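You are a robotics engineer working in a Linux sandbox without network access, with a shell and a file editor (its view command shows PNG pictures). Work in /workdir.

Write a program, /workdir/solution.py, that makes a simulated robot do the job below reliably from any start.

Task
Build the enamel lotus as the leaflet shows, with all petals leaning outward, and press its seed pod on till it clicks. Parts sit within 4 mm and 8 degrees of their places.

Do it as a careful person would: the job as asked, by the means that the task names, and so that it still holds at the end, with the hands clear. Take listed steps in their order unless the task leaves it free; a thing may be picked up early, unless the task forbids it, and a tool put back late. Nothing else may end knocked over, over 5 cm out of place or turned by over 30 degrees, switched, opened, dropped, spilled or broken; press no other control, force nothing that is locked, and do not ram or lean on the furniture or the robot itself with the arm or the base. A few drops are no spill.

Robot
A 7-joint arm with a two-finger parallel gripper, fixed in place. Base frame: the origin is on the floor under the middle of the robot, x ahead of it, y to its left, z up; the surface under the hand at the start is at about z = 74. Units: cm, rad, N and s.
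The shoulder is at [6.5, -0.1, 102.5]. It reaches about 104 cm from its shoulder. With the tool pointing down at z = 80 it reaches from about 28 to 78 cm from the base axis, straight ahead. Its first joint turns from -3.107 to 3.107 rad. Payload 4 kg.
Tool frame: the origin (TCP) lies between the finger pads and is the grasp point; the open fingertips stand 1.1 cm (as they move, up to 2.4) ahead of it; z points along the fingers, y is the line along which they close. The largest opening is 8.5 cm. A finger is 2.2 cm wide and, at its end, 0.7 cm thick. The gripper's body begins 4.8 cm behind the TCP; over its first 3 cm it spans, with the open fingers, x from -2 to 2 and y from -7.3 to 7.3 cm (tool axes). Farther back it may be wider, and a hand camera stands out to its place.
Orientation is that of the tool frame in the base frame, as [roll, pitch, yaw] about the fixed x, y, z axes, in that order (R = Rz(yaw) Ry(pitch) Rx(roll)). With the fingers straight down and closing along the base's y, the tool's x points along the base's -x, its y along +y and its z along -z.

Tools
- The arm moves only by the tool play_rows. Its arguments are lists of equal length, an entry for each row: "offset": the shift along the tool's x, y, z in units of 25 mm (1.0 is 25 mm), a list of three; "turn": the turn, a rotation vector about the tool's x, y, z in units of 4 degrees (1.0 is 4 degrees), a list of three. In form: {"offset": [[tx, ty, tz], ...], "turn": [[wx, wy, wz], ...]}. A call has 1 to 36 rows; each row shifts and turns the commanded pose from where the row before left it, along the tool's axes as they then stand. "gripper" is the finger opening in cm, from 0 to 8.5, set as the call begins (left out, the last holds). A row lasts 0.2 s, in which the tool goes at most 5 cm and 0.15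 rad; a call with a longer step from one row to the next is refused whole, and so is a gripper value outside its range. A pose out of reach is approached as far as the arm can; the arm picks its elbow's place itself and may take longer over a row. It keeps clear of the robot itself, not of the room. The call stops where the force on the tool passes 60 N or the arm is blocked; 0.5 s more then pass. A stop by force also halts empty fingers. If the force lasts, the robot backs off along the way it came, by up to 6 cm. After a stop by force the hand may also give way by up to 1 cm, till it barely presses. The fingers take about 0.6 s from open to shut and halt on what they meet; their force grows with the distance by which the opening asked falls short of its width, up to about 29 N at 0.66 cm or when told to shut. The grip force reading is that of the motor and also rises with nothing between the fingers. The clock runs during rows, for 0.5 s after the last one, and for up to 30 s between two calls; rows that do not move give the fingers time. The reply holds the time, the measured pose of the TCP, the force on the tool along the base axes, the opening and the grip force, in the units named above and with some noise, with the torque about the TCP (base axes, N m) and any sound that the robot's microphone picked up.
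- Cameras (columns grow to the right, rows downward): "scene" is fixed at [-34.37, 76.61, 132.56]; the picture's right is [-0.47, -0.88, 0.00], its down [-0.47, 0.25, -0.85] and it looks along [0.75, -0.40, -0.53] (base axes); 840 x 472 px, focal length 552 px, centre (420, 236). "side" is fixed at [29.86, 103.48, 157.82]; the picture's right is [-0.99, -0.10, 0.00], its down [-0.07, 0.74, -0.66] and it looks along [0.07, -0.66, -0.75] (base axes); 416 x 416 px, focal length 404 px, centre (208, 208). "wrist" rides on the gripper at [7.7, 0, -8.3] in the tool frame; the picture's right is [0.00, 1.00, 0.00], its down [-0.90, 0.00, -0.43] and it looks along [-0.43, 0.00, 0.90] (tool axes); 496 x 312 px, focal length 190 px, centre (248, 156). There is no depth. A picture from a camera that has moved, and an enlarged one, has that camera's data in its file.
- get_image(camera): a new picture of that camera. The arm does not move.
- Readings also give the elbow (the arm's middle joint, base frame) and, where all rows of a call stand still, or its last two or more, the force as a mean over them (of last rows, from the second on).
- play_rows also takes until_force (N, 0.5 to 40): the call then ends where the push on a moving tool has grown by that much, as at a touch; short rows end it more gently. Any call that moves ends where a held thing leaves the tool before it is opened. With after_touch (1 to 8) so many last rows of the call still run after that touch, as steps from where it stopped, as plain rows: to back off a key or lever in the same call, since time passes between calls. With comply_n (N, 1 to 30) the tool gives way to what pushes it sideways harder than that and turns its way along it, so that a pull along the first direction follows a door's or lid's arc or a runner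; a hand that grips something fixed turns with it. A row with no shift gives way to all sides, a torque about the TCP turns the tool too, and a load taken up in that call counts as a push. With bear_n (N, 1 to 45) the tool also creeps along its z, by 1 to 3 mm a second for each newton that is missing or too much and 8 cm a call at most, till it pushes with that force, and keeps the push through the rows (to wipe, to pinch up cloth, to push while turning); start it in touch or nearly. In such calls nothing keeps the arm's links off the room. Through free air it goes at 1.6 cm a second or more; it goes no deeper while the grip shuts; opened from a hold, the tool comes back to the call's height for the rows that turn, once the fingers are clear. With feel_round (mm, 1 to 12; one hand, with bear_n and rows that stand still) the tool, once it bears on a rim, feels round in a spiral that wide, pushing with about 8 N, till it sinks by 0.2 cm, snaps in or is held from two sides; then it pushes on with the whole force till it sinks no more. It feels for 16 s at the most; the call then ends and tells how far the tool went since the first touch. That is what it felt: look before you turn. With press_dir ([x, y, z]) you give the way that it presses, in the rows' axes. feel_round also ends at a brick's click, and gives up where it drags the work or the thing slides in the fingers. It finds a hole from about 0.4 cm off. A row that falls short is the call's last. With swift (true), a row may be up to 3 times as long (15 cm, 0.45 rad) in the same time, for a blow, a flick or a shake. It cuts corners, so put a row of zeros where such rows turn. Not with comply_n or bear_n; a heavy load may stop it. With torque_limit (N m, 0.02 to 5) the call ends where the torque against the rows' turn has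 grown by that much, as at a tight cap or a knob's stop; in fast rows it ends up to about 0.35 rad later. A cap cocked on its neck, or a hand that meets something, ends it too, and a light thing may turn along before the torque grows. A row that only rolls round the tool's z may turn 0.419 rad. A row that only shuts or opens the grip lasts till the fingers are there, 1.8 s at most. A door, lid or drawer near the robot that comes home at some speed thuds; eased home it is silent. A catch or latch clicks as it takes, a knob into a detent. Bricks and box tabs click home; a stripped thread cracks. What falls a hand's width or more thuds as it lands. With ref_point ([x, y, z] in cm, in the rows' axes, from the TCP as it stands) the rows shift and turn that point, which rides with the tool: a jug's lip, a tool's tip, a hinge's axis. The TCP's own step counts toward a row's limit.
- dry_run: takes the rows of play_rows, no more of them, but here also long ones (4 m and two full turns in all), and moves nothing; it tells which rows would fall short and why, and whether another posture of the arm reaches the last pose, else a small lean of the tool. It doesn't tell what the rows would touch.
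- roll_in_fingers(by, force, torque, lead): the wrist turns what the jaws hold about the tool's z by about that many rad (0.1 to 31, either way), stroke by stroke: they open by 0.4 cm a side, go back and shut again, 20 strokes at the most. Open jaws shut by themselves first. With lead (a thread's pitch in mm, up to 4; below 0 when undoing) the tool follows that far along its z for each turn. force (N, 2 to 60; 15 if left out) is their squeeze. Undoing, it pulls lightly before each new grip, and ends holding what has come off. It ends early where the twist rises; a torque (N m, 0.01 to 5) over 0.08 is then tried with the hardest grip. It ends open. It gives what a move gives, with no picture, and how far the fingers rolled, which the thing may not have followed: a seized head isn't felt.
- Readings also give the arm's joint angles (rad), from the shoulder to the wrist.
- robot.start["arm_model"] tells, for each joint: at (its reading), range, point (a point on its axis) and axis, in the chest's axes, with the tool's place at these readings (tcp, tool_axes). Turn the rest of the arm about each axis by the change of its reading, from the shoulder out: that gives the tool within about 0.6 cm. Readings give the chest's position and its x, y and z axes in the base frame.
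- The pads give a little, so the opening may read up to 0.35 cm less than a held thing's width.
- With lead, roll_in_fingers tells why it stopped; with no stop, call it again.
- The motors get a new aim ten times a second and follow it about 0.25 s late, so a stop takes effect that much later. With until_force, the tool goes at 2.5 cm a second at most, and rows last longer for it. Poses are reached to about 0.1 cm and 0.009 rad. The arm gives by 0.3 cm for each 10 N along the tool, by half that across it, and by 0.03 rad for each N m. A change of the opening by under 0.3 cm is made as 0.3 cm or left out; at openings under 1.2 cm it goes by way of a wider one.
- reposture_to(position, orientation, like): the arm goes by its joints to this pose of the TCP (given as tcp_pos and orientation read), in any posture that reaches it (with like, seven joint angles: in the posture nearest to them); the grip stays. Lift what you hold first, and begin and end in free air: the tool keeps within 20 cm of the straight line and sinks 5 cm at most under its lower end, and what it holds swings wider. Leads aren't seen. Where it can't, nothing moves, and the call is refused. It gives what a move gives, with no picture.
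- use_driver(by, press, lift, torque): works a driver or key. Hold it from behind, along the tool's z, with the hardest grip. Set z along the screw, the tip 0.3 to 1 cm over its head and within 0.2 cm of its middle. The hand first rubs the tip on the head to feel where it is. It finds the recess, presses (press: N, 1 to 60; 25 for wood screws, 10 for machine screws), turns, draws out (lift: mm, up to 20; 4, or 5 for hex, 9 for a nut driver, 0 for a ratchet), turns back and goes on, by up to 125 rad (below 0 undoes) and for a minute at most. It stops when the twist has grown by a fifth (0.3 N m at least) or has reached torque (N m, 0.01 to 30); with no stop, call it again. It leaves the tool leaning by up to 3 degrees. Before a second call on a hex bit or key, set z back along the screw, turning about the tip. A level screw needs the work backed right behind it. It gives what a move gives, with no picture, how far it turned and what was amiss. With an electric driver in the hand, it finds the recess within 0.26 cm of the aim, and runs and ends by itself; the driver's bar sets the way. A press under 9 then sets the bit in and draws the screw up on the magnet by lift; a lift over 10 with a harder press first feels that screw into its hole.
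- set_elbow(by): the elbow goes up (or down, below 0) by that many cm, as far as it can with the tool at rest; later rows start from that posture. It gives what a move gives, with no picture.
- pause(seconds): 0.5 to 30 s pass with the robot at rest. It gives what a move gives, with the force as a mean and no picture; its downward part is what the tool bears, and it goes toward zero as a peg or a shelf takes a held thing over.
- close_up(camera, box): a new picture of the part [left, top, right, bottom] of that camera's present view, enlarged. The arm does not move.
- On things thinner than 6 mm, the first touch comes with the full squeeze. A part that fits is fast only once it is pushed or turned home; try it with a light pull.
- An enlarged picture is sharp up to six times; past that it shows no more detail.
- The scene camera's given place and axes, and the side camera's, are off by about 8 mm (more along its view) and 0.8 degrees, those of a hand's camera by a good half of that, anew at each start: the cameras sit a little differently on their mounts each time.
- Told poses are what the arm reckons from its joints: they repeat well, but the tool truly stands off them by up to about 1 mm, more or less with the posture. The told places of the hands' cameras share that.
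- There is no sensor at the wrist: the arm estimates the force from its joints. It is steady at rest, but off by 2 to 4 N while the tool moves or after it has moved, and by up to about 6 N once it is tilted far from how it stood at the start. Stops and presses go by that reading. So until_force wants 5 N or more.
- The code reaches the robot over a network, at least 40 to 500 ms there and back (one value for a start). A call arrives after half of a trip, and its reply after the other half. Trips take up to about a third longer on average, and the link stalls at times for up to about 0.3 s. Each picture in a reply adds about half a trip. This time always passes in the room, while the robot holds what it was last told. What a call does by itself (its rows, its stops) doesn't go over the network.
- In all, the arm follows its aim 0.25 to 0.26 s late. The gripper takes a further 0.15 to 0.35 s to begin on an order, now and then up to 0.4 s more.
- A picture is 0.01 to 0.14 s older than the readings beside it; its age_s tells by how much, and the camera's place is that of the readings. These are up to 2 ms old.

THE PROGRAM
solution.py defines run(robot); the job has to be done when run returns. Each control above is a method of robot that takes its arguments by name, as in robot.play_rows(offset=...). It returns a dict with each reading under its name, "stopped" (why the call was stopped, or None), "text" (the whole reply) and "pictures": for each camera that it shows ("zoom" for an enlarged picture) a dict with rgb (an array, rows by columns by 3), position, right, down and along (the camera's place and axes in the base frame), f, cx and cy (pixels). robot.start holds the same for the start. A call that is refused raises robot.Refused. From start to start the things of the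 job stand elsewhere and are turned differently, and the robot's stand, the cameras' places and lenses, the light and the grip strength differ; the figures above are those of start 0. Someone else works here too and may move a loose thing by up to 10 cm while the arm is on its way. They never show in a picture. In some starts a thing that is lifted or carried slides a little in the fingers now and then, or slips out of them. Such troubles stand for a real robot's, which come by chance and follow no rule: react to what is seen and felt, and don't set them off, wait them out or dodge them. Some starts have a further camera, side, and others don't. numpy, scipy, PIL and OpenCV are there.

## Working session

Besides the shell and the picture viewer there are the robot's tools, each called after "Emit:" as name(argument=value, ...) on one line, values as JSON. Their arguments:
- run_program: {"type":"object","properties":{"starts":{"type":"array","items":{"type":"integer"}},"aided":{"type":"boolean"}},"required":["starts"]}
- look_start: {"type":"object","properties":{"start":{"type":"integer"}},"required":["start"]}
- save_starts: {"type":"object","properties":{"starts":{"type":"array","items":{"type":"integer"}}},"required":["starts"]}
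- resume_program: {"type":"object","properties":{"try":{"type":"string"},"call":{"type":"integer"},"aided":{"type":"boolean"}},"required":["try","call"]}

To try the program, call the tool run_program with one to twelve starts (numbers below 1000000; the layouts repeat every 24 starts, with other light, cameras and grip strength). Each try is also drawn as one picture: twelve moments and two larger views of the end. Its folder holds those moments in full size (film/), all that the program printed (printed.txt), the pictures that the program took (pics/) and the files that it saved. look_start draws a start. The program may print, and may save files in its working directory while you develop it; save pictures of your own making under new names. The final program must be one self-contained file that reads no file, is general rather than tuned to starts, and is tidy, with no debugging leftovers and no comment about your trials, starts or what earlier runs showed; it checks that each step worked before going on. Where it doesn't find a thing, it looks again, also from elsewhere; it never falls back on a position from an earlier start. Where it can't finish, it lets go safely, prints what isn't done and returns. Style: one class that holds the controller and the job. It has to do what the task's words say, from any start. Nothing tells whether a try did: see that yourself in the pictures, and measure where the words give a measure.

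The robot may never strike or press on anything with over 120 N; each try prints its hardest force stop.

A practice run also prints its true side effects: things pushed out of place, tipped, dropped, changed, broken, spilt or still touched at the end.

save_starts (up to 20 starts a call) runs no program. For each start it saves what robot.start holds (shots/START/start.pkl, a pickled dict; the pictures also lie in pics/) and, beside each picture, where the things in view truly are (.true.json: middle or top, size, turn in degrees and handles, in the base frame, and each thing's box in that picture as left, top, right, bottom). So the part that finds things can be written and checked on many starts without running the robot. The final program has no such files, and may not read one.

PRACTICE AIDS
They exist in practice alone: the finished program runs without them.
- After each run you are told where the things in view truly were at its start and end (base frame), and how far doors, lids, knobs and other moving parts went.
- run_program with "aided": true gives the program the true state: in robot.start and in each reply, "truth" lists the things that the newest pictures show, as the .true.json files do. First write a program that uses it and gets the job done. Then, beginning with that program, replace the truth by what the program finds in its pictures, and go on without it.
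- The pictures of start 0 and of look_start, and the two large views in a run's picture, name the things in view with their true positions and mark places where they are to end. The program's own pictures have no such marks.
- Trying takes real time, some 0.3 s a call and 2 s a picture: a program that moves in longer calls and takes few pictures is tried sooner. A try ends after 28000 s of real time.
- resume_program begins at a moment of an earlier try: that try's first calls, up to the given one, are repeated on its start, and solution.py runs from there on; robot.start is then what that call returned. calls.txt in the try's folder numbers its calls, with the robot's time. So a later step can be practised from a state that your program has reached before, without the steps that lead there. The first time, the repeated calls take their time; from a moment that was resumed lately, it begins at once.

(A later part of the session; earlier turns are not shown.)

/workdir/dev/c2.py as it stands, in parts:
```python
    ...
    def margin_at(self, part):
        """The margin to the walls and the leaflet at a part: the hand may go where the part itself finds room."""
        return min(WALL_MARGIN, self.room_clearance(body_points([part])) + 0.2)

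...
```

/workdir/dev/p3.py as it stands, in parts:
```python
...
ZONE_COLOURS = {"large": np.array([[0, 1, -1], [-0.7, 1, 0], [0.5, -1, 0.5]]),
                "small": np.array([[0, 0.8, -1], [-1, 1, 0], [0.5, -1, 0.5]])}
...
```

```bash
cd /workdir && cat dev/c3.py
```

```text
    # ------------------------------------------------------------ keeping track of the parts

    def examine(self, centre, half):
        """Looks at a place on the table from three sides and renews what is known of the boards and parts there."""
        centre = np.r_[centre[:2], self.table]
        views = self.views_round(centre, half)
        for k, board in enumerate(self.boards):
            if np.linalg.norm(board[:3, 3] - centre) < half + BOARD_HALF:
                self.boards[k] = self.sight_board(views, board)

        def here(point):
            return (np.linalg.norm(point[:2] - centre[:2]) < 1.25 * half and point[2] < self.table + PLATE_HEIGHT
                    and self.from_stand(point) > 5 and leaflet_distance(self.leaflet, point[None])[0] > 0.5)

        return self.note_parts(views, self.table + np.arange(0.3, 6, 0.5), here)

    def sight_board(self, views, board):
        """A board's pose by these views. It is sought round about where it doesn't show in its place."""
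        others = self.other_points()
        T, share = fit_outline(views, board, BOARD_OUTLINE, COARSE, ON_TABLE, others)
        if share < 0.35:
            T = find_board(views, board[:3, 3], 12, heading(board[:, 0]))[0]
            T, share = fit_outline(views, T, BOARD_OUTLINE, (1.2, 1.0) + COARSE, ON_TABLE, others)
        return T if share > 0.5 and sum(in_frame(view, T[None, :3, 3])[0] for view in views) else board

    def note_parts(self, views, heights, here):
        """Replaces the loose parts that are `here` by those that the views show. Gives the doubtful places."""
        elsewhere = [part for part in self.parts
                     if not (here(middle(part)) and all(in_frame(view, middle(part)[None])[0] for view in views))]
        found, doubts = find_parts(views, heights, here, elsewhere + self.seated_parts())
        for part in found:
            self.settle(part)
            part.came_to = next((old.came_to for old in self.parts
                                 if np.linalg.norm(middle(old) - middle(part)) < 2.5), None)
        self.parts = elsewhere + found
        return doubts

    def count(self, kind):
        return sum(part.kind == kind for part in self.parts + self.seated_parts())

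    def search(self, kinds):
        """Goes over the table till all parts of these kinds are accounted for."""
        stand = apply(inverse(self.top.frame), self.plate[:3, 3])[0]
        places = [(board[:3, 3], 21) for board in self.boards]
        places += [(apply(self.top.frame, [stand + x, y, 0]), 21) for y in (14, 38) for x in (0, -24, 24, -50, 50)]
        while places and any(self.count(kind) < WANTED[kind] for kind in kinds):
            centre, half = places.pop(0)
            doubts = self.examine(centre, half)
            if half > 20:
                places[1:1] = [(doubt, 9) for doubt in doubts[:1]]

    def renew(self, view, part):
        """Fits a part and its neighbours anew to a close view. Tells whether it lies as it was thought to."""
        for other in sorted(self.parts, key=lambda p: np.linalg.norm(middle(p) - middle(part))):
            if np.linalg.norm(middle(other) - middle(part)) < 9:
                fit, free = (fit_part([view], other.kind, other.pose, self.other_points(other), COARSE[1:] + FINE[2:],
                                      freedom) for freedom in (ON_TABLE, UPRIGHT if other.kind == "pod" else ANYHOW))
                if free.share > fit.share + 0.2:  # One view tells height and tilt less well than three did.
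                    fit = free
                    self.settle(fit, unit(view.camera[:3, 3] - middle(fit)), 0.9)
                if free.share > LEAST_SHARE[other.kind] and alike(fit, other, 0.9, 0.25):
                    other.pose = fit.pose
                elif other is part:
                    return False
        return True

    # ------------------------------------------------------------ keeping track of the flower

    def next_kind(self):
        """The kind of part that the leaflet asks for next, or None."""
        return next((kind for kind, k in SEATS if (kind, k) not in self.flower), None)

    def sits(self, part, key, play=0.35):
        """Whether a part, as measured, is down in this seat and leans as it should."""
        seat = Record(kind=key[0], pose=self.plate @ SEATS[key])
        return part.kind == seat.kind and alike(part, seat, 1.2, 0.25) and abs(part.pose[2, 3] - seat.pose[2, 3]) < play

    def find_seated(self, views, key, play=0.35):
        """The part that the views show in this seat, or None."""
        others = body_points(self.parts + self.seated_parts(but=key))
        fit = fit_part(views, key[0], self.plate @ SEATS[key], others, COARSE[2:] + FINE[2:])
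        return fit if fit.share > 0.45 and self.sits(fit, key, play) else None

    def sight_stand(self, views, hidden):
        """Corrects the plate's pose by these views. Tells whether the stand is where it was, as far as they show."""
        free = np.array([(self.plate @ SEATS[key])[:3, 3] for key in SEATS if key not in self.flower] + [UP])
        slots = np.any([in_sight(view, free, hidden) for view in views], axis=0).sum()
        outline = plate_outline(self.flower)
        if sum(points_in_sight(view, self.plate, outline, hidden) for view in views) < 25:
            return True
        plate, share = fit_outline(views, self.plate, outline, FINE, ON_TABLE if slots > 3 else SHIFTING, hidden)
        if share > 0.5:
            self.plate = plate
        return share > 0.5 or (len(self.flower) > 2 and any(self.find_seated(views, key, 0.6) for key in self.flower))

    def centre_plate(self, parts):
        """Shifts and turns the plate's pose under those of these parts that stand in its slots."""
        petals = [part for part in parts if in_slot(part, self.plate[2, 3])]
        if len(petals) > 2:
            self.plate = plate_under(petals, self.plate)

    def follow_stand(self):
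        """Finds the stand again after it was moved: by the petals on it, or by its plate."""
        last = self.plate[:3, 3]
        found = find_parts(self.views_round(last, 18), last[2] + np.arange(0.5, 3, 0.5),
                           lambda point: self.from_stand(point) < 20)[0]
        petals = [part for part in found if in_slot(part, last[2])]
        if petals:
            guess = petals[0].pose @ inverse(SEATS[petals[0].kind, 0])
            self.plate = plate_under(petals, flat_pose(np.r_[guess[:2, 3], last[2]], heading(guess[:, 0])))
        else:
            self.find_stand()
            self.plate[2, 3] = last[2]
        self.flower = set()

    def inspect_flower(self):
        """Looks at the stand from three sides, and notes what sits in its place and what lies loose on it."""
        views = self.views_round(self.plate[:3, 3] + 2 * UP, 10)
        if not self.sight_stand(views, self.other_points()):
            self.follow_stand()
            views = self.views_round(self.plate[:3, 3] + 2 * UP, 10)
        seats = [key for key in SEATS if key[0] in PETALS or self.clicked]
        for _ in range(2):
            seated = {key: part for key in seats if (part := self.find_seated(views, key))}
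            self.flower = set(seated)
            self.note_parts(views, self.plate[2, 3] + np.arange(0.3, 8, 0.6),
                            lambda point: self.from_stand(point) < 11 and point[2] > self.plate[2, 3])
            self.centre_plate([*seated.values(), *self.parts])
            self.flower |= {key for key in seats for part in self.parts if self.sits(part, key)}
            self.parts = [part for part in self.parts if not any(self.sits(part, key) for key in seats)]
        self.sight_stand(views, self.other_points())
        self.flower_in_doubt = False

    # ------------------------------------------------------------ the part in the fingers

    def feel_held(self):
        self.rest()
        if self.reading["grip_width"] < self.held.shut - 1.0:
            raise RuntimeError("the part has left the fingers")

    def look_at_held(self, also=None):
        """A close view of the part in the fingers, with room for a place near it."""
        self.feel_held()
        centre = apply(self.tool @ self.held.grip, 0.8 * MODELS[self.held.kind].middle)
        return self.look(centre if also is None else (3 * centre + also) / 4, 5.5)

    def fit_held(self, view):
        """How the part lies in the fingers, by its painted edges in one view."""
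        held, view = self.held, from_tool(view)
        pads = (fingertip(held.shut) - 0.5) * UP
        best = Record(share=0.0)
        for slide, pitch in product(((0, 0, 0), (0, 0, 0.8), (0.8, 0, 0), (-0.8, 0, 0)),
                                    (0, 0.3, -0.3, 0.6, -0.6, 1.0, -1.0, 1.5, -1.5)):
            R = rot([0, pitch, 0])
            fit = fit_part([view], held.kind, pose(R, pads - R @ pads + slide) @ held.grip,
                           free=PIVOTING if held.kind == "pod" else ANYHOW)
            best = max(best, fit, key=lambda candidate: candidate.share)
            if best.share > 0.7 or (best.share > 0.55 and pitch < 0):
                break
        if best.share < LEAST_SHARE[held.kind]:
            raise RuntimeError("the part in the fingers can't be made out")
        if held.kind == "pod":  # One view tells its tilt less well than the way it lay before.
            fit = fit_part([view], held.kind, held.grip, free=SLIDING)
            return fit.pose if fit.share > best.share - 0.12 else best.pose
        return best.pose

    def check_held(self):
        """Looks how the part lies in the fingers, where the camera can tell."""
        self.feel_held()
        if in_plain_view(self.held.kind, self.held.grip, self.held.shut):
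            self.sight_held(self.look_at_held())

    def sight_held(self, view):
        """Measures how the part lies in the fingers. A petal's tab is fitted to earlier views as well."""
        held, rough, view = self.held, self.fit_held(view), from_tool(view)
        held.rough = rough
        if held.kind == "pod":  # Its spin doesn't count.
            R = held.grip[:3, :3]
            held.grip = pose(R @ toward(rough[:3, 2] @ R), rough[:3, 3])
            return
        held.sightings = [(v, then) for v, then in held.sightings if turn_between(then, rough) < 0.25][:3]
        held.sightings.append((view, rough))
        views = [carried(v, rough @ inverse(then)) if apparent_shift(v, OUTLINES[held.kind], rough, then) > 0.06 else v
                 for v, then in held.sightings]
        held.grip = fit_outline(views, rough, STEM_OUTLINES[held.kind], CLOSE)[0]

    def held_points(self):
        return apply(self.tool @ self.held.grip, MODELS[self.held.kind].body)

    def holding_at(self, goal, rise):
        """The tool's pose that holds the part so far over a goal."""
        return shifted(goal.pose, rise * UP) @ inverse(self.held.grip)

    # ------------------------------------------------------------ taking

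    def go(self, target, **options):
        if not self.move(target, **options):
            raise RuntimeError("the hand did not get where it was sent")

    def come_near(self, part, hover, posture):
        """Takes the hand to a pose near a part and looks. Tells whether the part is still there."""
        self.travel(self.lifted(hover), posture)
        self.go(hover, until_force=12)
        if self.renew(self.look(middle(part), 7), part):
            return True
        self.look_again(middle(part), 14)
        return False

    def look_again(self, place, half):
        self.flower_in_doubt |= bool(self.from_stand(place) < 11)
        self.examine(place, half)

    def fetch(self, kind):
        """Takes up the part of this kind that is best to be had, or draws one into the open."""
        if not any(part.kind == kind for part in self.parts):
            self.search([kind])
        parts = [part for part in self.parts if part.kind == kind]
        if not parts:
            self.flower_in_doubt = True
            raise RuntimeError(f"a {NAMES[kind]} is not to be found")
        plan = self.plan(parts)
        drag = None if plan and plan.ease > LEAST_EASE else next(filter(None, map(self.plan_drag, parts)), None)
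        if drag and (plan is None or sum(np.linalg.norm(spot - drag.spot) < 5 for spot, _ in self.drags) < 2):
            self.drag(drag)
        elif plan:
            self.take(plan)
        else:
            self.look_again(middle(parts[0]), 9)
            raise RuntimeError(f"no {NAMES[kind]} can be got at")

    def take(self, plan):
        grasp, part = plan.grasp, plan.grasp.part
        self.grip(grasp.shut + JAW_GAP)
        tried = grasp.tool
        there = self.come_near(part, shifted(tried, -BACK_OFF * tried[:3, 2]), plan.posture)
        plan = self.plan([part], near=tried) if there else None
        self.failed_grasps.append(tried)
        if plan is None:
            return
        grasp = plan.grasp
        self.go(shifted(grasp.tool, -2.5 * grasp.tool[:3, 2]), gripper=grasp.shut + JAW_GAP)
        self.move(grasp.tool, step=0.4, until_force=8)
        width = self.grip(0) if np.linalg.norm(self.tool[:3, 3] - grasp.tool[:3, 3]) < 0.25 else 0.0
        if not grasp.shut - 0.7 < width < grasp.shut + 0.6:
            self.let_go(grasp.shut + JAW_GAP)
            self.look_again(middle(part), 9)
            raise RuntimeError(f"the fingers did not close on the {NAMES[part.kind]}")
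        self.parts = [other for other in self.parts if other is not part]
        grip = inverse(self.tool) @ part.pose
        self.held = Record(kind=part.kind, shut=grasp.shut, grip=grip, rough=grip, sightings=[],
                           came_from=part.came_to, setbacks=0)
        self.go(shifted(self.aim, 3 * UP), step=0.5)
        self.failed_grasps.pop()
        self.go(self.lifted(self.aim))

    def drag(self, drag):
        """Puts the shut fingertips lightly on a part and draws it along."""
        self.grip(0)
        self.drags.append((drag.spot, drag.way))
        if not self.come_near(drag.part, drag.hover, drag.posture):
            return
        self.go(shifted(drag.tool, 0.8 * UP), until_force=8)
        self.move(shifted(drag.tool, -0.8 * UP), step=0.1, until_force=5)
        self.move(drag.motion @ self.aim, step=0.25, bear_n=9, press_dir=self.down)
        self.move(shifted(self.aim, 3 * UP), step=0.6)
        self.rest()
        self.look_again(drag.spot + DRAG_LENGTH / 2 * drag.way, 9)

    def let_go(self, opening):
        """Opens the fingers a little and draws them back."""
        self.grip(min(opening, WIDE_OPEN))
        self.held = None
        self.move(shifted(self.aim, -2.0 * self.aim[:3, 2]), step=0.5)
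        self.move(shifted(self.aim, (2 - BACK_OFF) * self.aim[:3, 2]), step=1.5)

    # ------------------------------------------------------------ placing

    def deliver(self):
        """Takes the part in the fingers to the best place that its hold allows."""
        held = self.held
        if held.setbacks > 3:
            self.put_away()
            return
        self.check_held()
        goals = self.goals(held.kind, held.came_from)
        if held.setbacks > 1 or self.flower_in_doubt or held.kind != self.next_kind():
            goals = [goal for goal in goals if goal.on == "table"]
        placing = self.best_placing(held.grip, held.shut, goals)
        if placing is None:
            self.put_away()
            return
        goal = placing.goal
        hover = self.lifted(self.holding_at(goal, 5))
        if goal.on in ("table", "end"):
            self.travel(hover, placing.posture)
            self.set_down(goal)
            return
        planned = Record(kind=held.kind, pose=held.grip)
        self.travel(self.vantage(hover, goal, placing.posture), placing.posture)
        self.check_held()
        if not alike(planned, Record(kind=held.kind, pose=held.grip), 1.0, 0.25):
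            raise RuntimeError("the part has slid in the fingers")
        self.sight_goal(goal)
        self.travel(self.lifted(self.holding_at(goal, 5)), placing.posture)
        if held.kind == "pod":
            self.press_on(goal)
        else:
            self.insert(goal)
        self.let_go(self.reading["grip_width"] + RELEASE_GAP + 0.1)
        if goal.on == "rack":
            self.parts.append(Record(kind=held.kind, pose=goal.pose @ SAG, came_to="rack"))
        else:
            self.flower.add(goal.key)
            view = self.look(apply(goal.pose, MODELS[held.kind].middle), 6.5)
            self.flower_in_doubt = not self.find_seated([view], goal.key, 0.6) or self.next_kind() != held.kind

    def vantage(self, hover, goal, posture):
        """A pose near `hover` from which the camera sees the surroundings of a goal past the hand and the part."""
        view = make_view(self.robot.start["pictures"]["wrist"], hand=self.hand)
        patch = level_cells(goal.pose[:3, 3], 4.0, 1.0).reshape(-1, 3)
        body = apply(self.held.grip, MODELS[self.held.kind].body)

        def worth(shift):
            view.tool = self.lifted(shifted(hover, shift))
            view.camera = view.tool @ WRIST_CAMERA
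            if solve_arm(self.chain, view.tool, posture, 0.2) is None or self.clearance(view.tool) < 0:
                return -1.0
            overhang = max(0, 5 - self.from_edge(view.tool[None, :3, 3])[0])
            return in_sight(view, patch, apply(view.tool, body)).mean() - 0.03 * (np.linalg.norm(shift) + overhang)

        return self.lifted(shifted(hover, max(grid(*[(0, -4, 4, -8, 8, -12, 12)] * 2, [0.0]), key=worth)))

    def sight_goal(self, goal):
        """Corrects a goal by where the stand or the rack shows from above it."""
        view = self.look(goal.pose[:3, 3], 11)
        hidden = np.vstack([self.other_points(), self.held_points()])
        if goal.on == "stand":
            local = inverse(self.plate) @ goal.pose
            if not self.sight_stand([view], hidden):
                self.flower_in_doubt = True
                raise RuntimeError("the stand is not where it was")
            goal.pose = self.plate @ local
        else:
            board = self.boards[goal.key]
            T, share = fit_outline([view], board, BOARD_OUTLINE, COARSE[1:] + FINE[2:], ON_TABLE, hidden)
            if points_in_sight(view, board, BOARD_OUTLINE, hidden) < 40:
                return
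            if share < 0.35:
                self.held.setbacks += 1
                raise RuntimeError("the rack is not where it was")
            goal.pose, self.boards[goal.key] = T @ inverse(board) @ goal.pose, T

    def line_up(self, goal, height):
        """Brings the part's lower end to just over a slot or the peg, looking as it goes."""
        for rise in (2.2, 0.9):
            self.go(self.holding_at(goal, height + rise), step=1.2, until_force=10)
            view = self.look_at_held(goal.pose[:3, 3])
            self.sight_held(view)
            if self.held.kind in PETALS:
                hidden = np.vstack([self.other_points(), self.held_points()])
                T, share = fit_outline([view], goal.pose, SLOT_OUTLINE, (0.45,) + FINE, SHIFTING, hidden)
                goal.pose = T if share > 0.75 else goal.pose

    def push_tab(self, goal, depth, aside, force):
        """Lowers the tab into its slot. Gives the depth that it has reached by the picture."""
        held = self.held
        self.move(shifted(self.holding_at(goal, TAB_LENGTH - depth), aside), step=0.15, until_force=force)
        view = self.look_at_held(goal.pose[:3, 3])
        slid = apply(self.fit_held(view), TAB_END) - apply(held.rough, TAB_END)
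        return goal.pose[2, 3] - apply(view.tool, apply(held.grip, TAB_END) + slid)[2]

    def insert(self, goal):
        """Puts the petal's tab into a slot. Where it meets the slot's edge, it is tried again a little aside."""
        for nudge in NUDGES:
            self.line_up(goal, TAB_LENGTH)
            aside = goal.pose[:3, :2] @ nudge
            self.go(shifted(self.holding_at(goal, TAB_LENGTH + 0.45), aside), step=0.5)
            if self.push_tab(goal, 0.8, aside, 6) > 0.5 and self.push_tab(goal, TAB_LENGTH - 0.05, aside, 10) > 1.0:
                return
            self.go(shifted(self.aim, 1.5 * UP), step=0.4)
        self.flower_in_doubt |= goal.on == "stand"
        raise RuntimeError("the tab does not find its slot")

    def press_on(self, goal):
        """Presses the pod onto its peg till it clicks."""
        for force in (25, 35, 45):
            self.line_up(goal, PEG_HEIGHT)
            self.go(self.holding_at(goal, PEG_HEIGHT + 0.3), step=0.5)
            self.move(self.holding_at(goal, 0.0), step=0.15, until_force=6)
            if (self.tool @ self.held.grip)[2, 3] > goal.pose[2, 3] + PEG_HEIGHT / 2:
                self.stay(3, bear_n=force, feel_round=5, press_dir=self.down)
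            on_peg = (self.tool @ self.held.grip)[2, 3] < goal.pose[2, 3] + PEG_HEIGHT / 2
            if on_peg and not self.heard_click:
                self.stay(10, bear_n=force, press_dir=self.down)
            self.clicked = on_peg and self.heard_click
            if self.clicked:
                return
            self.move(shifted(self.aim, 2 * UP), step=0.3, until_force=10)
            self.rest()
        raise RuntimeError("the seed pod does not click")

    def set_down(self, goal):
        kind = self.held.kind
        self.check_held()
        self.go(self.holding_at(goal, 2.5), until_force=10)
        self.check_held()
        self.go(self.holding_at(goal, 1.0), step=1.0)
        self.move(self.holding_at(goal, 0.0), step=0.2, until_force=6)
        self.let_go(self.reading["grip_width"] + JAW_GAP)
        self.parts.append(Record(kind=kind, pose=goal.pose, came_to=goal.on))
        if goal.on == "table":
            self.examine(middle(self.parts[-1]), 8)

    def put_away(self):
        """Lowers whatever the fingers hold, however it lies in them, onto a free spot and lets go."""
        for spot, _ in self.free_spots():
            T = pose(rot([0, 0, heading(self.chain.shoulder - spot)]) @ rot([0, np.pi, 0]),
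                     spot + (fingertip(0.0) + 0.3) * UP)
            posture = posture_along(self.chain, [shifted(T, 18 * UP), T])
            if posture is not None:
                self.travel(shifted(T, 18 * UP), posture)
                self.move(shifted(T, 7 * UP))
                self.move(T, step=0.3, until_force=6)
                self.let_go(self.reading["grip_width"] + 2)
                self.examine(spot, 10)
                return
        raise RuntimeError("there is no free spot for the part")

    # ------------------------------------------------------------ the job

    def recover(self):
        """After a setback: gets clear, and looks for the part if it has fallen."""
        place = self.tool[:3, 3]
        self.move(self.lifted(self.aim), step=1.5)
        if self.held and self.grip(0) < self.held.shut - 1.0:
            self.held = None
            self.flower_in_doubt |= bool(self.from_stand(place) < 20)
            self.examine(place, 16)
        elif self.held:
            self.held.setbacks += 1

    def build(self):
        """Works through the leaflet. It ends with the flower checked, or when steps bring no more progress."""
        self.calibrate()
        self.survey_room()
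        self.search(MODELS)
        most, idle, troubled = 0, 0, False
        while idle < PATIENCE:
            try:
                if troubled:
                    troubled = False
                    self.recover()
                elif self.held:
                    self.deliver()
                elif self.flower_in_doubt:
                    self.inspect_flower()
                elif self.next_kind():
                    self.fetch(self.next_kind())
                else:
                    return
            except RuntimeError as setback:
                print(f"Setback: {setback}.")
                troubled = True
            idle = 0 if len(self.flower) > most else idle + 1
            most = max(most, len(self.flower))
        raise RuntimeError("repeated attempts brought no progress")

    def finish(self):
        """Lets go of anything still held, takes the hand clear and tells what is not done."""
        try:
            if self.held:
                self.put_away()
            self.move(self.raised(self.lifted(self.aim), 8))
        except (RuntimeError, self.robot.Refused) as setback:
            print(f"The hand could not be taken clear: {setback}.")
        missing = [f"{count} x {NAMES[kind]}" for kind in WANTED
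                   if (count := WANTED[kind] - sum(key[0] == kind for key in self.flower))]
        print(f"Not in place: {', '.join(missing)}." if missing else "The lotus is built and its pod has clicked.")


def run(robot):
    builder = LotusBuilder(robot)
    try:
        builder.build()
    except (RuntimeError, robot.Refused) as setback:
        print(f"Giving up: {setback}.")
    builder.finish()
```

```bash
cd /workdir && export OMP_NUM_THREADS=1 && cat dev/t50.py && cat dev/t7.py && cat dev/dbg.py && cat dev/mk.sh
```

```text
# parts by the end walls and the leaflet
src=open('dev/t7.py').read().split("if __name__")[0]; exec(src)
rng=np.random.default_rng(int(sys.argv[1]))
for n in [int(a) for a in sys.argv[2:]]:
    b=world(n); out=[]; t0=time.time()
    for trial in range(9):
        kind=('pod','pod','small')[trial%3]
        b.flower={k for k in SEATS if k[0]=='large' or (k[0]=='small' and kind=='pod')}
        for _ in range(500):
            e=rng.integers(3)
            c=apply(b.top.frame,[b.top.ends[e]+(1-2*e)*rng.uniform(1,6),rng.uniform(4,32),0]) if e<2 else apply(b.leaflet,[rng.uniform(-20,20),-rng.uniform(1,6),0])
            p=Record(kind=kind,pose=flat_pose(np.r_[c[:2],b.table-.05],rng.uniform(0,7))@laid_down(kind)[0][0],came_to=None)
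            w=body_points([p]); b.parts=[p]
            if b.room_clearance(w)>-(e==2) and b.floor(w).max()==b.table and b.from_stand(w).min()>6 and np.linalg.norm(c[:2]-b.chain.shoulder[:2])<93: break
        else: continue
        b.drags=[]; o='(%s%.1f,%.0f)'%('WWL'[e],b.room_clearance(w),np.linalg.norm(c[:2]-b.chain.shoulder[:2]))
        for _ in range(8):
            pl=b.plan([p]); d=None if pl and pl.ease>LEAST_EASE else b.plan_drag(p)
            if d and (pl is None or sum(np.linalg.norm(s-d.spot)<5 for s,_ in b.drags)<2):
                o+='d'; b.drags.append((d.spot,d.way)); p.pose=d.motion@p.pose
            elif pl: o+=pl.goal.on[0].upper()+'%.1f/%d'%(pl.grasp.shut,np.degrees(angle_between(pl.grasp.tool[:3,2],-UP))); break
            else: o+='NONE'; pickle.dump((n,b.parts,b.flower,b.drags),open('/tmp/wl%d_%d.pkl'%(n,trial),'wb')); break
        else: o+='ENDLESS'
        out.append(p.kind[0]+o)
    print(n,' '.join(out),'%.0fs'%(time.time()-t0),flush=True)
exec(open('dev/off.py').read())
A=pickle.load(open('dev/parts.pkl','rb'))
def rundir(n): return f'runs/015_start{n}' if n<10 else f'runs/016_start{n}'
def world(n):
    L=load(rundir(n)); b=LotusBuilder(Record(start=L['start'])); b.top,b.leaflet,b.plate,b.boards=L['top'],L['leaflet'],L['plate'],L['boards']; b.table=b.plate[2,3]-7.8
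    b.parts=A[n]
    for p in b.parts:
        p.came_to=None; p.pose=p.pose@pose(rot([0,rad(1.1)*(p.kind!='pod'),0])); b.settle(p)
    return b
if __name__=='__main__':
  for n in [int(a) for a in sys.argv[1:]] or range(20):
    if n==6 : continue
    b=world(n); o=[]; t0=time.time()
    for kind in MODELS:
        for _ in range(16):
            P=[p for p in b.parts if p.kind==kind]
            if not P: break
            pl=b.plan(P)
            if not pl and len(b.drags)<4:
                d=next(filter(None,map(b.plan_drag,P)),None)
                if d: o.append('DRAG%s%d/%d'%(d.spot[:2].round(),np.degrees(heading(d.way)),np.degrees(angle_between(d.tool[:3,2],-UP)))); b.drags.append((d.spot,d.way)); d.part.pose=shifted(d.part.pose,DRAG_LENGTH*d.way); b.settle(d.part); continue
            if not pl: o.append('NONE'+str([middle(p).round(0) for p in P])); b.parts=[p for p in b.parts if p.kind!=kind]; break
            g=pl.grasp; p=g.part; z=(inverse(g.grip))[:3,2]
            o.append('%s%s%s%d/%.1f'%(kind[0],pl.goal.on[0].upper(),'c' if g.shut<2 else '',np.degrees(angle_between(g.tool[:3,2],-UP)),g.worth))
            if pl.goal.on=='stand': b.flower.add(pl.goal.key); b.parts=[q for q in b.parts if q is not p]
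            else: p.pose=pl.goal.pose if pl.goal.on!='table' else flat_pose(middle(Record(kind=kind,pose=pl.goal.pose)),heading(pl.goal.pose[:3,1])-np.pi/2)@laid_down(kind)[0][0]; w=body_points([p]); p.pose=shifted(p.pose,-(pl.goal.on=='table')*((w[:,2]-b.floor(w)).min()-.1)*UP); p.came_to=pl.goal.on
    print(n,' '.join(o),'%.0fs'%(time.time()-t0),flush=True)


import pickle, time, traceback, warnings
warnings.filterwarnings("ignore", "Gimbal")
np.set_printoptions(precision=2, suppress=True, linewidth=200)
def ds(T): return f"{T[:3,3]} {Rotation.from_matrix(T[:3,:3]).as_euler('xyz',degrees=True).round(1)}"
class Stop(Exception): pass
class Dbg(LotusBuilder):
    tag = ''; limit = 9999; maxset = 14
    def __init__(self, robot):
        self.log = []; self.lines = []; self.short = []; self.states = []; self.t0 = time.time(); self.nset = 0
        super().__init__(robot)
    def note(self, *a): self.lines.append(f"{self.reading['time_s']:.0f} v{len(self.log)-1} " + ' '.join(str(x) for x in a))
    def look(self, point=None, half=None):
        v = super().look(point, half)
        self.log.append(dict(tag=self.tag, rgb=(v.rgb/self.gains).round().clip(0,255).astype('u1'), f=v.f, centre=v.centre, told=v.told, tool=v.tool, mount=self.mount, gain=self.gains, grip=self.reading['grip_width'], t=self.reading['time_s'], truth=self.reading.get('truth'), fits=[]))
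        return v
    def play(self, offsets, turns, **o):
        super().play(offsets, turns, **o); r = self.reading
        snd = [l for l in r['text'].split('\n') if any(w in l.lower() for w in ('sound', 'click', 'thud', 'heard', 'since'))]
        if r['stopped'] or snd or 'bear_n' in o or o.get('gripper') == 0 or o.get('until_force', 99) < 10:
            self.note('  play', {k: v for k, v in o.items() if k != 'press_dir'}, 'stop:', str(r['stopped'])[:75], 'F', r['contact_force'], 'w', r['grip_width'], 'z', r['tcp_pos'][2], *snd)
    def move(self, target, step=3.0, **o):
        ok = super().move(target, step, **o); d = self.tool[:3, 3] - target[:3, 3]
        if not self.reading['stopped'] and (np.linalg.norm(d) > .2 or not ok): self.note('  OFF', ok, d, '%.3f' % turn_between(self.tool, target), np.array(self.reading['joint angles']), [l for l in self.reading['text'].split('\n') if 'short' in l])
        return ok
    def route(self, here, there):
        r = super().route(here, there)
        if self.held:
            S = [forward(self.chain, q)[0] for a, b in zip([here] + r, r) for q in np.linspace(a, b, 12)]; P = np.array(S)[:, :3, 3]
            self.note('  route', len(r), 'edge %.0f' % self.from_edge(P).min(), 'top %.0f' % P[:, 2].max(), 'clear %.1f' % min(map(self.clearance, S)))
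        return r
    def reposture(self, *a, **k):
        try: super().reposture(*a, **k)
        except RuntimeError: self.note('  reposture', self.reading['stopped'], self.reading['tcp_pos']); raise
    def tagged(name):
        def f(self, *a, **k):
            old, self.tag = self.tag, name
            if name in ('fetch', 'deliver', 'inspect_flower'):
                self.states.append(dict(v=len(self.log), name=name, held=self.held and Record(**{**vars(self.held), 'sightings': []}), **{k: pickle.loads(pickle.dumps(getattr(self, k))) for k in ('parts', 'flower', 'plate', 'boards', 'failed_grasps', 'drags')}))
                if len(self.states) > self.limit or self.nset > self.maxset: raise Stop()
            if name in ('insert', 'set_down', 'press_on'): self.short.append(self.held.kind[0] + a[0].on[0].upper() + 'c' * int(self.held.shut < 2)); self.note(name, self.held.kind, a[0].on, a[0].key, ds(a[0].pose), 'tilt %d' % np.degrees(angle_between(self.tool[:3, 2], -UP)))
            if name in ('drag', 'put_away', 'follow_stand'): self.nset += .5; self.short.append(name.upper()); self.note(name, *([a[0].spot, a[0].way, '%.0f' % np.degrees(heading(a[0].motion[:, 0])), 'tilt %d' % np.degrees(angle_between(a[0].tool[:3, 2], -UP)), ds(a[0].part.pose)] if a else []))
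            try:
                r = getattr(LotusBuilder, name)(self, *a, **k)
                if name in ('examine', 'inspect_flower'): self.note(name, *a, ' '.join('%s%.2f' % (p.kind[0], getattr(p, 'share', 0)) for p in self.parts), 'flower', len(self.flower)); self.short.append(name[0])
                return r
            except RuntimeError as e:
                if name in ('fetch', 'deliver', 'recover', 'inspect_flower'): self.note('SETBACK', e); self.short.append('!'); self.nset += 1
                raise
            finally: self.tag = old
        return f
    for _n in ('calibrate', 'survey_room', 'examine', 'fetch', 'deliver', 'insert', 'set_down', 'press_on', 'inspect_flower', 'drag', 'put_away', 'follow_stand', 'recover'):
        locals()[_n] = tagged(_n)
    def plan(self, parts, near=None):
        p = super().plan(parts, near)
        if p:
            g = p.grasp; m = MODELS[g.part.kind]
            self.note('plan' if near is None else ' replan', g.part.kind, middle(g.part), '->', p.goal.on, 'shut', g.shut, 'worth %.2f %.2f' % (g.worth, p.worth), 'tilt %d' % np.degrees(angle_between(g.tool[:3, 2], -UP)), 'grip', ds(g.grip))
        else: self.note('plan NONE'); self.short.append('0')
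        return p
    def renew(self, view, part):
        old = part.pose; ok = super().renew(view, part); self.log[-1]['fits'].append((part.kind, part.pose))
        self.note(' renew', ok, middle(part) - apply(old, MODELS[part.kind].middle), '%.1f' % np.degrees(turn_between(old, part.pose)))
        if not ok: self.short.append('?')
        return ok
    def sight_held(self, view):
        old = self.held.grip; super().sight_held(view); h = self.held; T = view.tool @ h.grip; self.log[-1]['fits'].append((h.kind, T))
        self.note('  held n%d %.2f' % (len(h.sightings), fit_part([view], h.kind, view.tool @ h.rough, (), FINE[-1:]).share), 'tab moved', apply(h.grip, TAB_END) - apply(old, TAB_END), 'turn', np.degrees(rot_vector(h.grip[:3, :3] @ old[:3, :3].T)).round(1), 'vs rough', apply(h.grip, TAB_END) - apply(h.rough, TAB_END))
    def sight_goal(self, goal):
        old = goal.pose; super().sight_goal(goal); self.note('  goal', (inverse(old) @ goal.pose)[:2, 3], '%.1f' % np.degrees(turn_between(old, goal.pose)))
    def line_up(self, goal, h):
        old = goal.pose; super().line_up(goal, h); self.log[-1]['goal'] = goal.pose; self.note('  slot', (inverse(old) @ goal.pose)[:2, 3])
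    def push_tab(self, goal, depth, aside, force):
        r = (self.tool @ self.held.grip) if depth < 1 else None
        if depth < 1: self.rest(); r = (apply(inverse(goal.pose) @ self.tool @ self.held.grip, TAB_END) - aside @ goal.pose[:3, :3])[:2]
        d = super().push_tab(goal, depth, aside, force); self.note('  push', round(depth, 2), 'res', r, 'reached %.2f' % d); self.log[-1]['goal'] = goal.pose; self.log[-1]['fits'].append((self.held.kind, self.tool @ self.held.grip))
        if d < depth - .33: self.short[-1] += 'x'
        return d
    def find_seated(self, views, key, play=0.35):
        ok = super().find_seated(views, key, play)
        if key in self.flower or ok:
            seat = self.plate @ SEATS[key]; fit = ok or fit_part(views, key[0], seat, body_points(self.parts + self.seated_parts(but=key)), COARSE[2:] + FINE[2:])
            l = f"{key} {bool(ok)} {fit.share:.2f} {ds(inverse(seat) @ fit.pose)}"
            if not any(l in x for x in self.lines[-12:]): self.note('  seated', l)
        return ok
    def dump(self, **more):
        open('notes.txt', 'w').write('\n'.join(self.lines) + '\n')
        pickle.dump(dict(views=self.log, states=self.states, mount=self.mount, plate=self.plate, boards=self.boards, top=self.top, leaflet=self.leaflet,
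                         start={k: v for k, v in self.robot.start.items() if k != 'pictures'}, **more), open('log.pkl', 'wb'))
def run(robot):
    b = Dbg(robot)
    try: b.build()
    except Stop: print('STOP')
    except Exception: print(traceback.format_exc()[-500:])
    else: b.finish()
    print(' '.join(b.short), 'flower', len(b.flower), 'real', round(time.time() - b.t0)); b.dump()
cat dev/p1.py dev/p2.py dev/p3.py $(ls dev/p4.py dev/p5.py dev/p6.py 2>/dev/null) dev/c1.py $(ls dev/c2.py dev/c3.py 2>/dev/null) "$@" > solution.py
```

```bash
cd /workdir && cat dev/off.py && cat dev/t44.py
```

```text
import subprocess,os,glob,json,re,sys
exec(''.join(open(f'dev/{n}.py').read() for n in ('p1','p2','p3','p4','p5','p6','c1','c2','c3','dbg') if os.path.exists(f'dev/{n}.py')))
def load(run):
    return pickle.load(open(run+'/log.pkl','rb'))
def as_view(v,mount=None,gain=None):
    mount=v['mount'] if mount is None else mount; gain=v['gain'] if gain is None else gain
    o=float(np.clip(round(v['grip'],1),0,8.5))
    return Record(rgb=(v['rgb']*gain).astype('f4'),f=v['f'],centre=v['centre'],told=v['told'],camera=v['told']@mount,tool=v.get('tool',v['told']@inverse(WRIST_CAMERA)),hand=hand_boxes(o,o))
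def truths(n):
    th={}
    for f in glob.glob(f'shots/{n%24}/pics/*.true.json'):
        for t in json.load(open(f))['things']: th[(t['name'],tuple(t['centre']))]=t
    return list(th.values())
def num(run): return int(run.rstrip('/').split('start')[-1])
def draw(view,pts,col=(0,255,255),k=1,im=None):
    if im is None: im=cv2.resize(view.rgb.clip(0,255).astype('u1')[...,::-1].copy(),None,fx=k,fy=k,interpolation=cv2.INTER_CUBIC)
    if len(pts):
        for u in project(view,np.asarray(pts))[in_frame(view,np.asarray(pts))]: cv2.circle(im,tuple(((u+.5)*k*4-2).astype(int)),3,col,-1,cv2.LINE_AA,2)
    return im
def sheet(ims,cols,name='v/a.png'):
    ims=list(ims)
    while len(ims)%cols: ims.append(ims[0]*0)
    cv2.imwrite(name,np.vstack([np.hstack(ims[k:k+cols]) for k in range(0,len(ims),cols)]))
class Fake:
    Refused=type('Refused',(Exception,),{})
def builder(L,vi):
    """builder in the last logged state at or before view vi"""
    r=Fake(); r.start=L['start']; b=LotusBuilder(r); b.mount,b.top,b.leaflet=L['mount'],L['top'],L['leaflet']
    st=[s for s in L['states'] if s['v']<=vi][-1]
    for k in ('parts','flower','plate','boards','failed_grasps','drags','held'): setattr(b,k,pickle.loads(pickle.dumps(st[k])))
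    b.table=b.plate[2,3]-PLATE_HEIGHT
    return b
def edges_image(view,T,outline,others=(),k=2,reach=.1):
    e=find_edges(view,T,outline,reach,others)
    if e is None: return draw(view,[],k=k)
    ok=e.found&(np.abs(e.miss/e.scale)<max(.04,.9/e.scale))
    return draw(view,e.world[ok],(255,255,0),k,draw(view,e.world[~ok],(0,0,255),k))
# survey and first two examines with and without white balance
exec(open('dev/off.py').read())
D=pickle.load(open('dev/first.pkl','rb')); part=int(sys.argv[1]); modes=sys.argv[2]
for n in sorted(D)[part::2]:
    L=D[n]; st=L['states'][0]; o=''
    C=[(as_view(v,L['mount']),st['plate']) for v in L['views'] if v['tag']=='calibrate'][2:]
    for mode in modes:
        g=colour_gains(C) if mode!='0' else np.ones(3)
        if mode=='c': g=g/g[1]
        V=[as_view(v,L['mount'],g) for v in L['views'] if v['tag']=='survey_room']; stand=st['plate'][:3,3]-7.8*UP
        top=find_table(V,stand); along,inward,yaw=top.frame[:3,0],top.frame[:3,1],heading(top.frame[:,0])
        lf,like=find_leaflet(V,stand+35*inward,yaw); l=inverse(top.frame)@lf
        E=[as_view(v,L['mount'],g) for v in L['views'] if v['tag']=='examine']; P=[]
        for k in (0,3):
            c=st['boards'][k//3][:3,3]
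            P+=find_parts(E[k:k+3],stand[2]+np.arange(.3,6,.5),lambda p:np.linalg.norm(p[:2]-c[:2])<26 and np.linalg.norm(p[:2]-stand[:2])>5 and leaflet_distance(lf,p[None])[0]>.5,P)[0]
        o+=' | %s ends%s leaf %.2f %s %3.0f  %s min %.2f mean %.2f'%(mode,top.ends,like,l[:2,3].round(0),np.degrees(heading(l[:,0])),''.join(str(sum(p.kind==k for p in P)) for k in MODELS),min(p.share for p in P),np.mean([p.share for p in P]))
    print(n,g,o,flush=True)
```

```bash
cd /workdir && export OMP_NUM_THREADS=1 && sed -i 's/>-(e==2)/>-float(e==2)/' dev/t50.py && (timeout 550 python dev/t50.py 1 0 1 2 3 4 5 7 > /tmp/a.txt 2>&1 & timeout 550 python dev/t50.py 2 10 11 12 13 14 15 19 > /tmp/b.txt 2>&1; wait); cat /tmp/a.txt /tmp/b.txt
```

```text
0 p(W3.7,74)E3.2/29 p(W0.3,81)T3.2/33 s(W0.6,79)T4.2/18 p(W1.0,66)T4.5/26 p(W1.5,82)dT3.2/24 s(W1.6,73)T4.2/19 p(W2.2,78)T5.3/21 p(L0.2,74)E3.2/27 s(L0.9,73)T1.4/29 19s
1 p(W0.3,80)T5.3/26 p(W1.9,86)dT3.2/24 s(W1.4,86)dT1.4/44 p(L-0.8,78)T3.2/24 p(W3.1,78)T3.2/23 s(W2.7,67)T1.4/44 p(L2.0,74)T3.2/23 p(L2.2,73)E3.2/37 s(W0.1,64)S4.2/30 18s
2 p(W2.9,83)T3.2/29 p(L2.0,80)T3.2/37 s(L1.4,83)T1.4/44 p(L-0.0,79)E3.2/33 p(W0.9,70)T5.3/21 s(L-0.9,72)S4.2/21 p(W3.1,78)T3.2/22 p(W2.2,71)T4.7/32 s(W0.0,74)ddT4.2/8 15s
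3 p(L1.5,68)T3.2/1 p(W0.4,73)E3.2/37 s(W0.9,81)dT4.2/19 p(W0.0,75)E3.2/27 p(W0.8,76)T5.3/21 s(W1.4,71)ddS4.2/10 p(W1.3,79)T3.2/33 p(L-0.9,68)T3.2/19 s(L-0.5,66)T1.4/0 19s
4 p(W0.1,84)T5.3/38 p(L1.1,67)E3.2/37 s(L-0.6,73)T1.4/0 p(W2.1,75)T5.3/23 p(L0.7,78)T3.2/43 s(W0.3,74)ddS4.2/21 p(W4.1,72)E3.2/41 p(W2.9,78)T3.2/29 s(W2.7,61)dT1.3/12 17s
5 p(W0.8,75)E3.2/38 p(W1.6,78)T3.2/22 s(W3.1,82)dS4.2/21 p(W3.6,78)T3.2/22 p(W1.4,71)T5.3/21 s(L-0.0,66)T4.2/0 p(W3.7,62)E3.2/29 p(L-0.4,68)T3.2/1 s(W1.0,88)dT4.2/29 15s
7 p(W2.7,77)T3.2/52 p(L1.4,70)T4.7/12 s(W1.4,75)dT1.4/44 p(W2.2,68)T3.2/24 p(W0.5,82)E3.2/37 s(W2.7,77)T4.2/18 p(W0.9,70)T5.3/23 p(L0.7,70)E3.2/27 s(W2.2,78)dT4.2/39 14s
10 p(L2.0,74)T3.2/19 p(W1.9,87)T5.3/53 s(L0.5,74)S4.2/21 p(W0.2,65)E3.2/27 p(W2.7,74)E3.2/27 s(W2.9,68)T4.2/39 p(L-0.4,78)T5.3/23 p(W2.1,89)E3.2/59 s(W0.7,72)T1.4/44 15s
11 p(W1.2,82)T5.3/26 p(W1.3,83)T3.2/52 s(W2.0,72)T1.4/44 p(W3.5,77)E3.2/29 p(L0.3,69)T3.2/52 s(W0.9,80)dS4.2/50 p(W4.0,77)E3.2/29 p(W2.1,74)T5.3/23 s(W2.2,74)T1.4/44 13s
12 p(W0.6,79)T4.5/23 p(L1.0,76)T4.7/15 s(W0.6,73)dT1.3/12 p(W1.6,84)E3.2/33 p(W3.1,70)T3.2/29 s(L0.9,72)S4.2/10 p(L1.1,74)T3.2/33 p(L1.0,73)E3.2/25 s(L1.2,74)dR4.2/0 17s
13 p(L1.6,70)T4.5/12 p(L-0.4,74)E3.2/27 s(W1.0,82)S4.2/21 p(L1.3,71)T3.2/19 p(W1.5,83)T5.3/38 s(W1.4,83)dS4.2/21 p(L-0.8,75)T4.7/15 p(W3.0,71)E3.2/27 s(W1.7,69)dS4.2/21 18s
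14 p(W3.3,67)T3.2/43 p(W2.2,82)E3.2/29 s(L2.2,75)T4.2/8 p(L1.2,70)E3.2/25 p(W1.4,81)E3.2/41 s(W0.8,85)T1.4/44 p(W0.2,85)E3.2/29 p(W1.8,66)T4.5/26 s(L-0.4,75)ddS4.2/21 14s
15 p(L1.6,75)T3.2/23 p(L-0.4,77)E3.2/29 s(L0.8,75)T1.4/29 p(L0.5,79)T4.7/51 p(W0.7,88)T5.3/40 s(W2.9,76)dT4.2/18 p(L0.6,75)T3.2/23 p(L1.6,74)T3.2/12 s(W0.1,70)ddT1.3/12 17s
19 p(W2.2,88)E3.2/37 p(W2.2,71)E3.2/25 s(W3.2,84)dT4.2/29 p(W0.3,86)T4.5/40 p(W1.6,88)dE3.2/27 s(L2.0,75)dS4.2/21 p(W0.0,62)T5.3/23 p(W3.1,89)T4.7/51 s(L-0.7,74)T1.4/14 13s
```

```bash
cd /workdir && export OMP_NUM_THREADS=1 && (timeout 560 python dev/t7.py 0 1 2 3 4 5 7 8 9 > /tmp/a.txt 2>&1 & timeout 560 python dev/t7.py 10 11 12 13 14 15 16 17 18 19 > /tmp/b.txt 2>&1; wait); cat /tmp/a.txt /tmp/b.txt; awk 'length>120 {print FILENAME": "FNR}' dev/p?.py dev/c?.py
```

```text
0 lS14/0.7 lTc3/0.2 lS1/0.7 lTc33/0.0 lS1/0.7 lTc30/-0.1 lS1/0.7 lTc9/-0.1 lS21/0.6 sS8/0.7 sS2/0.7 sT10/0.4 sR0/0.6 sS0/0.5 sTc43/0.0 sR0/0.6 sS0/0.5 sTc19/-0.1 sR0/0.6 sS0/0.5 pE13/0.7 pS0/0.5 79s
1 lS3/0.6 lS11/0.6 lS15/0.5 lS2/0.2 lR14/0.5 lS0/0.8 sS53/0.3 sR41/0.4 sS0/0.8 sR15/0.3 sS0/0.5 sTc30/-0.2 sR0/0.6 sS0/0.5 DRAG[57. 14.]-120/0 sR20/0.6 sS0/0.5 pE27/0.7 pS0/0.5 74s
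2 lS24/0.6 lS16/0.7 lS3/0.6 lS14/0.5 lTc39/0.1 lS21/0.6 sS20/0.1 sT3/0.7 sS21/0.4 sR44/0.1 sS0/0.5 sT8/0.4 sR0/0.6 sS0/0.5 sTc17/0.2 sR0/0.6 sS0/0.5 pT23/0.7 pE27/0.7 pS0/0.5 96s
3 lS9/0.7 lS9/0.7 lS5/0.5 lS7/0.4 lTc22/0.2 lR18/0.6 lS0/0.8 sS6/0.2 sT2/0.7 sR14/0.2 sS0/0.8 sTc34/0.2 sR0/0.5 sS0/0.5 sT0/0.6 sR0/0.6 sS0/0.5 DRAG[79. 16.]-14/14 sT17/0.4 sT0/0.6 sR0/0.6 sS0/0.5 pE31/0.7 pS0/0.5 90s
4 lS1/0.7 lS13/0.7 lS1/0.7 lS9/0.7 lR2/0.6 lS0/0.8 sR3/0.3 sS0/0.8 sR9/0.1 sS0/0.8 sT11/0.5 sR0/0.6 sS0/0.5 sTc12/-0.1 sR0/0.6 sS0/0.5 sTc4/-0.2 sR0/0.6 sS0/0.5 pE12/0.7 pS0/0.5 89s
5 lS2/0.7 lS5/0.5 lS13/0.6 lS13/0.2 lR2/0.2 lS0/0.8 sS19/0.1 sR27/0.4 sS0/0.8 sR4/0.2 sS0/0.5 sTc2/0.2 sR0/0.6 sS0/0.5 sTc29/0.0 sR0/0.6 sS0/0.5 pE14/0.7 pS0/0.5 68s
10 lS19/0.6 lS7/0.6 lS6/0.6 lS29/0.4 DRAG[19. 80.]14/28 DRAG[23. 81.]-30/28 DRAG[26. 79.]150/28 DRAG[23. 81.]135/28 NONE[array([20., 84., 74.])] sS48/0.4 sS16/0.3 sR19/0.4 sS0/0.5 sR3/0.3 sS0/0.5 sTc25/0.2 sR0/0.6 sS0/0.5 pT29/0.7 pE27/0.7 pS0/0.5 73s
11 lS4/0.6 lS14/0.5 lS5/0.6 lS21/0.5 lTc46/0.2 lS31/0.6 sR2/0.1 sS0/0.8 sTc9/0.2 sS50/0.1 sTc18/-0.2 sR0/0.6 sS0/0.5 DRAG[73.  8.]-59/0 sTc17/-0.1 sR0/0.6 sS0/0.5 DRAG[57.  7.]-90/0 sR4/0.5 sS0/0.5 pE20/0.7 pS0/0.5 82s
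12 lS8/0.7 lS2/0.6 lS13/0.4 lTc50/0.1 lS1/0.7 lTc13/-0.0 lR1/0.7 lS0/0.8 sS2/0.7 sS38/0.6 sT10/0.5 sR0/0.6 sS0/0.5 sTc14/0.2 sR0/0.6 sS0/0.5 DRAG[71. 20.]0/0 sT16/0.2 sR0/0.6 sS0/0.5 pT11/0.7 pE20/0.5 pS0/0.5 101s
13 lS2/0.6 lS15/0.5 lS22/0.3 lTc7/-0.0 lS1/0.7 lTc32/-0.2 lR1/0.7 lS0/0.8 sR3/0.5 sS0/0.8 sR2/0.1 sS0/0.8 sTc15/0.1 sR0/0.6 sS0/0.5 sT9/0.1 sR0/0.6 sS0/0.5 sT5/0.3 sR0/0.6 sS0/0.5 pE31/0.7 pS0/0.5 81s
14 lS1/0.7 lS3/0.6 lS11/0.2 lS4/0.0 lTc25/-0.1 lS21/0.6 sT17/0.3 sTc22/0.0 sS21/0.4 sT0/0.6 sS50/0.1 sTc19/-0.2 sT0/0.6 sR0/0.6 sS0/0.5 sTc30/-0.2 sT0/0.6 sR0/0.6 sS0/0.5 DRAG[58.  6.]-90/0 sR2/0.5 sS0/0.5 pE5/0.7 pS0/0.5 92s
15 lS7/0.7 lS9/0.7 lS24/0.7 lS11/0.6 lS9/0.2 sS17/0.6 sS10/0.4 sR36/0.3 sS0/0.5 sT5/0.4 sR0/0.6 sS0/0.5 sTc19/0.2 sR0/0.6 sS0/0.5 pE15/0.7 pS0/0.5 69s
```

```bash
cd /workdir && export OMP_NUM_THREADS=1 && sed -i 's/d.part.pose=shifted(d.part.pose,DRAG_LENGTH\*d.way)/d.part.pose=d.motion@d.part.pose/' dev/t7.py && (timeout 560 python dev/t7.py 10 7 8 9 > /tmp/a.txt 2>&1 & timeout 560 python dev/t7.py 16 17 18 19 > /tmp/b.txt 2>&1; wait); cat /tmp/a.txt /tmp/b.txt; sh dev/mk.sh dev/dbg.py; python -c "import ast;ast.parse(open('solution.py').read())"
```

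```text
10 lS19/0.6 lS7/0.6 lS6/0.6 lS29/0.4 DRAG[19. 80.]14/28 DRAG[23. 81.]-30/28 DRAG[26. 79.]150/28 DRAG[23. 81.]135/28 NONE[array([20., 84., 74.])] sS48/0.4 sS16/0.3 sR19/0.4 sS0/0.5 sR3/0.3 sS0/0.5 sTc25/0.2 sR0/0.6 sS0/0.5 pT29/0.7 pE27/0.7 pS0/0.5 78s
7 lS9/0.5 lS5/0.4 lR11/0.1 lS0/0.8 lTc3/0.2 lS1/0.7 lTc18/0.1 lS21/0.6 sS22/0.5 sS18/0.2 sR3/0.3 sS0/0.5 sTc32/-0.0 sR0/0.6 sS0/0.5 DRAG[60.  1.]-105/0 sR2/0.5 sS0/0.5 pT3/0.7 pE27/0.7 pS0/0.5 92s
8 lS11/0.7 lS11/0.7 lS6/0.4 lT38/0.6 lS1/0.7 lTc21/0.1 lS11/0.7 sR5/0.5 sS0/0.8 sR20/0.4 sS0/0.8 sTc7/0.2 sR0/0.6 sS0/0.5 sTc5/0.0 sR0/0.6 sS0/0.5 DRAG[ 72. -16.]-30/0 sR6/0.3 sS0/0.5 pE20/0.7 pS0/0.5 97s
9 lS2/0.7 lS7/0.7 lS14/0.5 lS22/0.2 lR14/0.0 lS0/0.8 sS23/0.4 sS46/-0.0 sR24/0.2 sS0/0.5 sT26/0.3 sR0/0.6 sS0/0.5 sTc2/0.1 sR0/0.6 sS0/0.5 pE22/0.7 pS0/0.5 74s
16 lS36/0.6 lS22/0.5 lS2/0.3 lTc5/0.2 lS1/0.7 lTc22/-0.2 lS21/0.6 sS13/0.4 sT1/0.7 sS21/0.4 sT7/0.6 sR0/0.6 sS0/0.5 sTc2/0.2 sR0/0.6 sS0/0.5 DRAG[71. 31.]29/14 sTc18/0.1 sR0/0.6 sS0/0.5 pE29/0.7 pS0/0.5 79s
17 lS1/0.6 lS22/0.4 lTc16/0.2 lS11/0.6 lTc27/-0.2 lS11/0.6 lTc3/-0.2 lR18/0.6 lS0/0.8 sS16/0.4 sS10/0.3 sR1/0.4 sS0/0.5 sTc20/0.2 sT0/0.6 sR0/0.6 sS0/0.5 DRAG[ 50. -30.]-75/0 sTc7/0.0 sT0/0.6 sR0/0.6 sS0/0.5 pE32/0.7 pS0/0.5 84s
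18 lS10/0.6 lS6/0.5 lS14/0.5 lS9/0.3 lTc9/0.2 lS31/0.6 sS2/0.7 sS29/0.6 sR4/0.4 sS0/0.5 sTc31/0.0 sR0/0.6 sS0/0.5 sTc8/-0.0 sR0/0.6 sS0/0.5 pE29/0.7 pS0/0.5 82s
19 lS7/0.7 lS3/0.6 lS33/0.5 lS36/0.5 lTc3/0.2 lS21/0.6 sS11/0.2 sS4/0.0 sT21/0.5 sT15/0.3 sT17/0.1 sR0/0.6 sS0/0.5 sT0/0.6 sT0/0.6 sR0/0.6 sS0/0.5 sT0/0.6 sR0/0.6 sS0/0.5 pT25/0.5 pE25/0.4 pS0/0.5 100s
```

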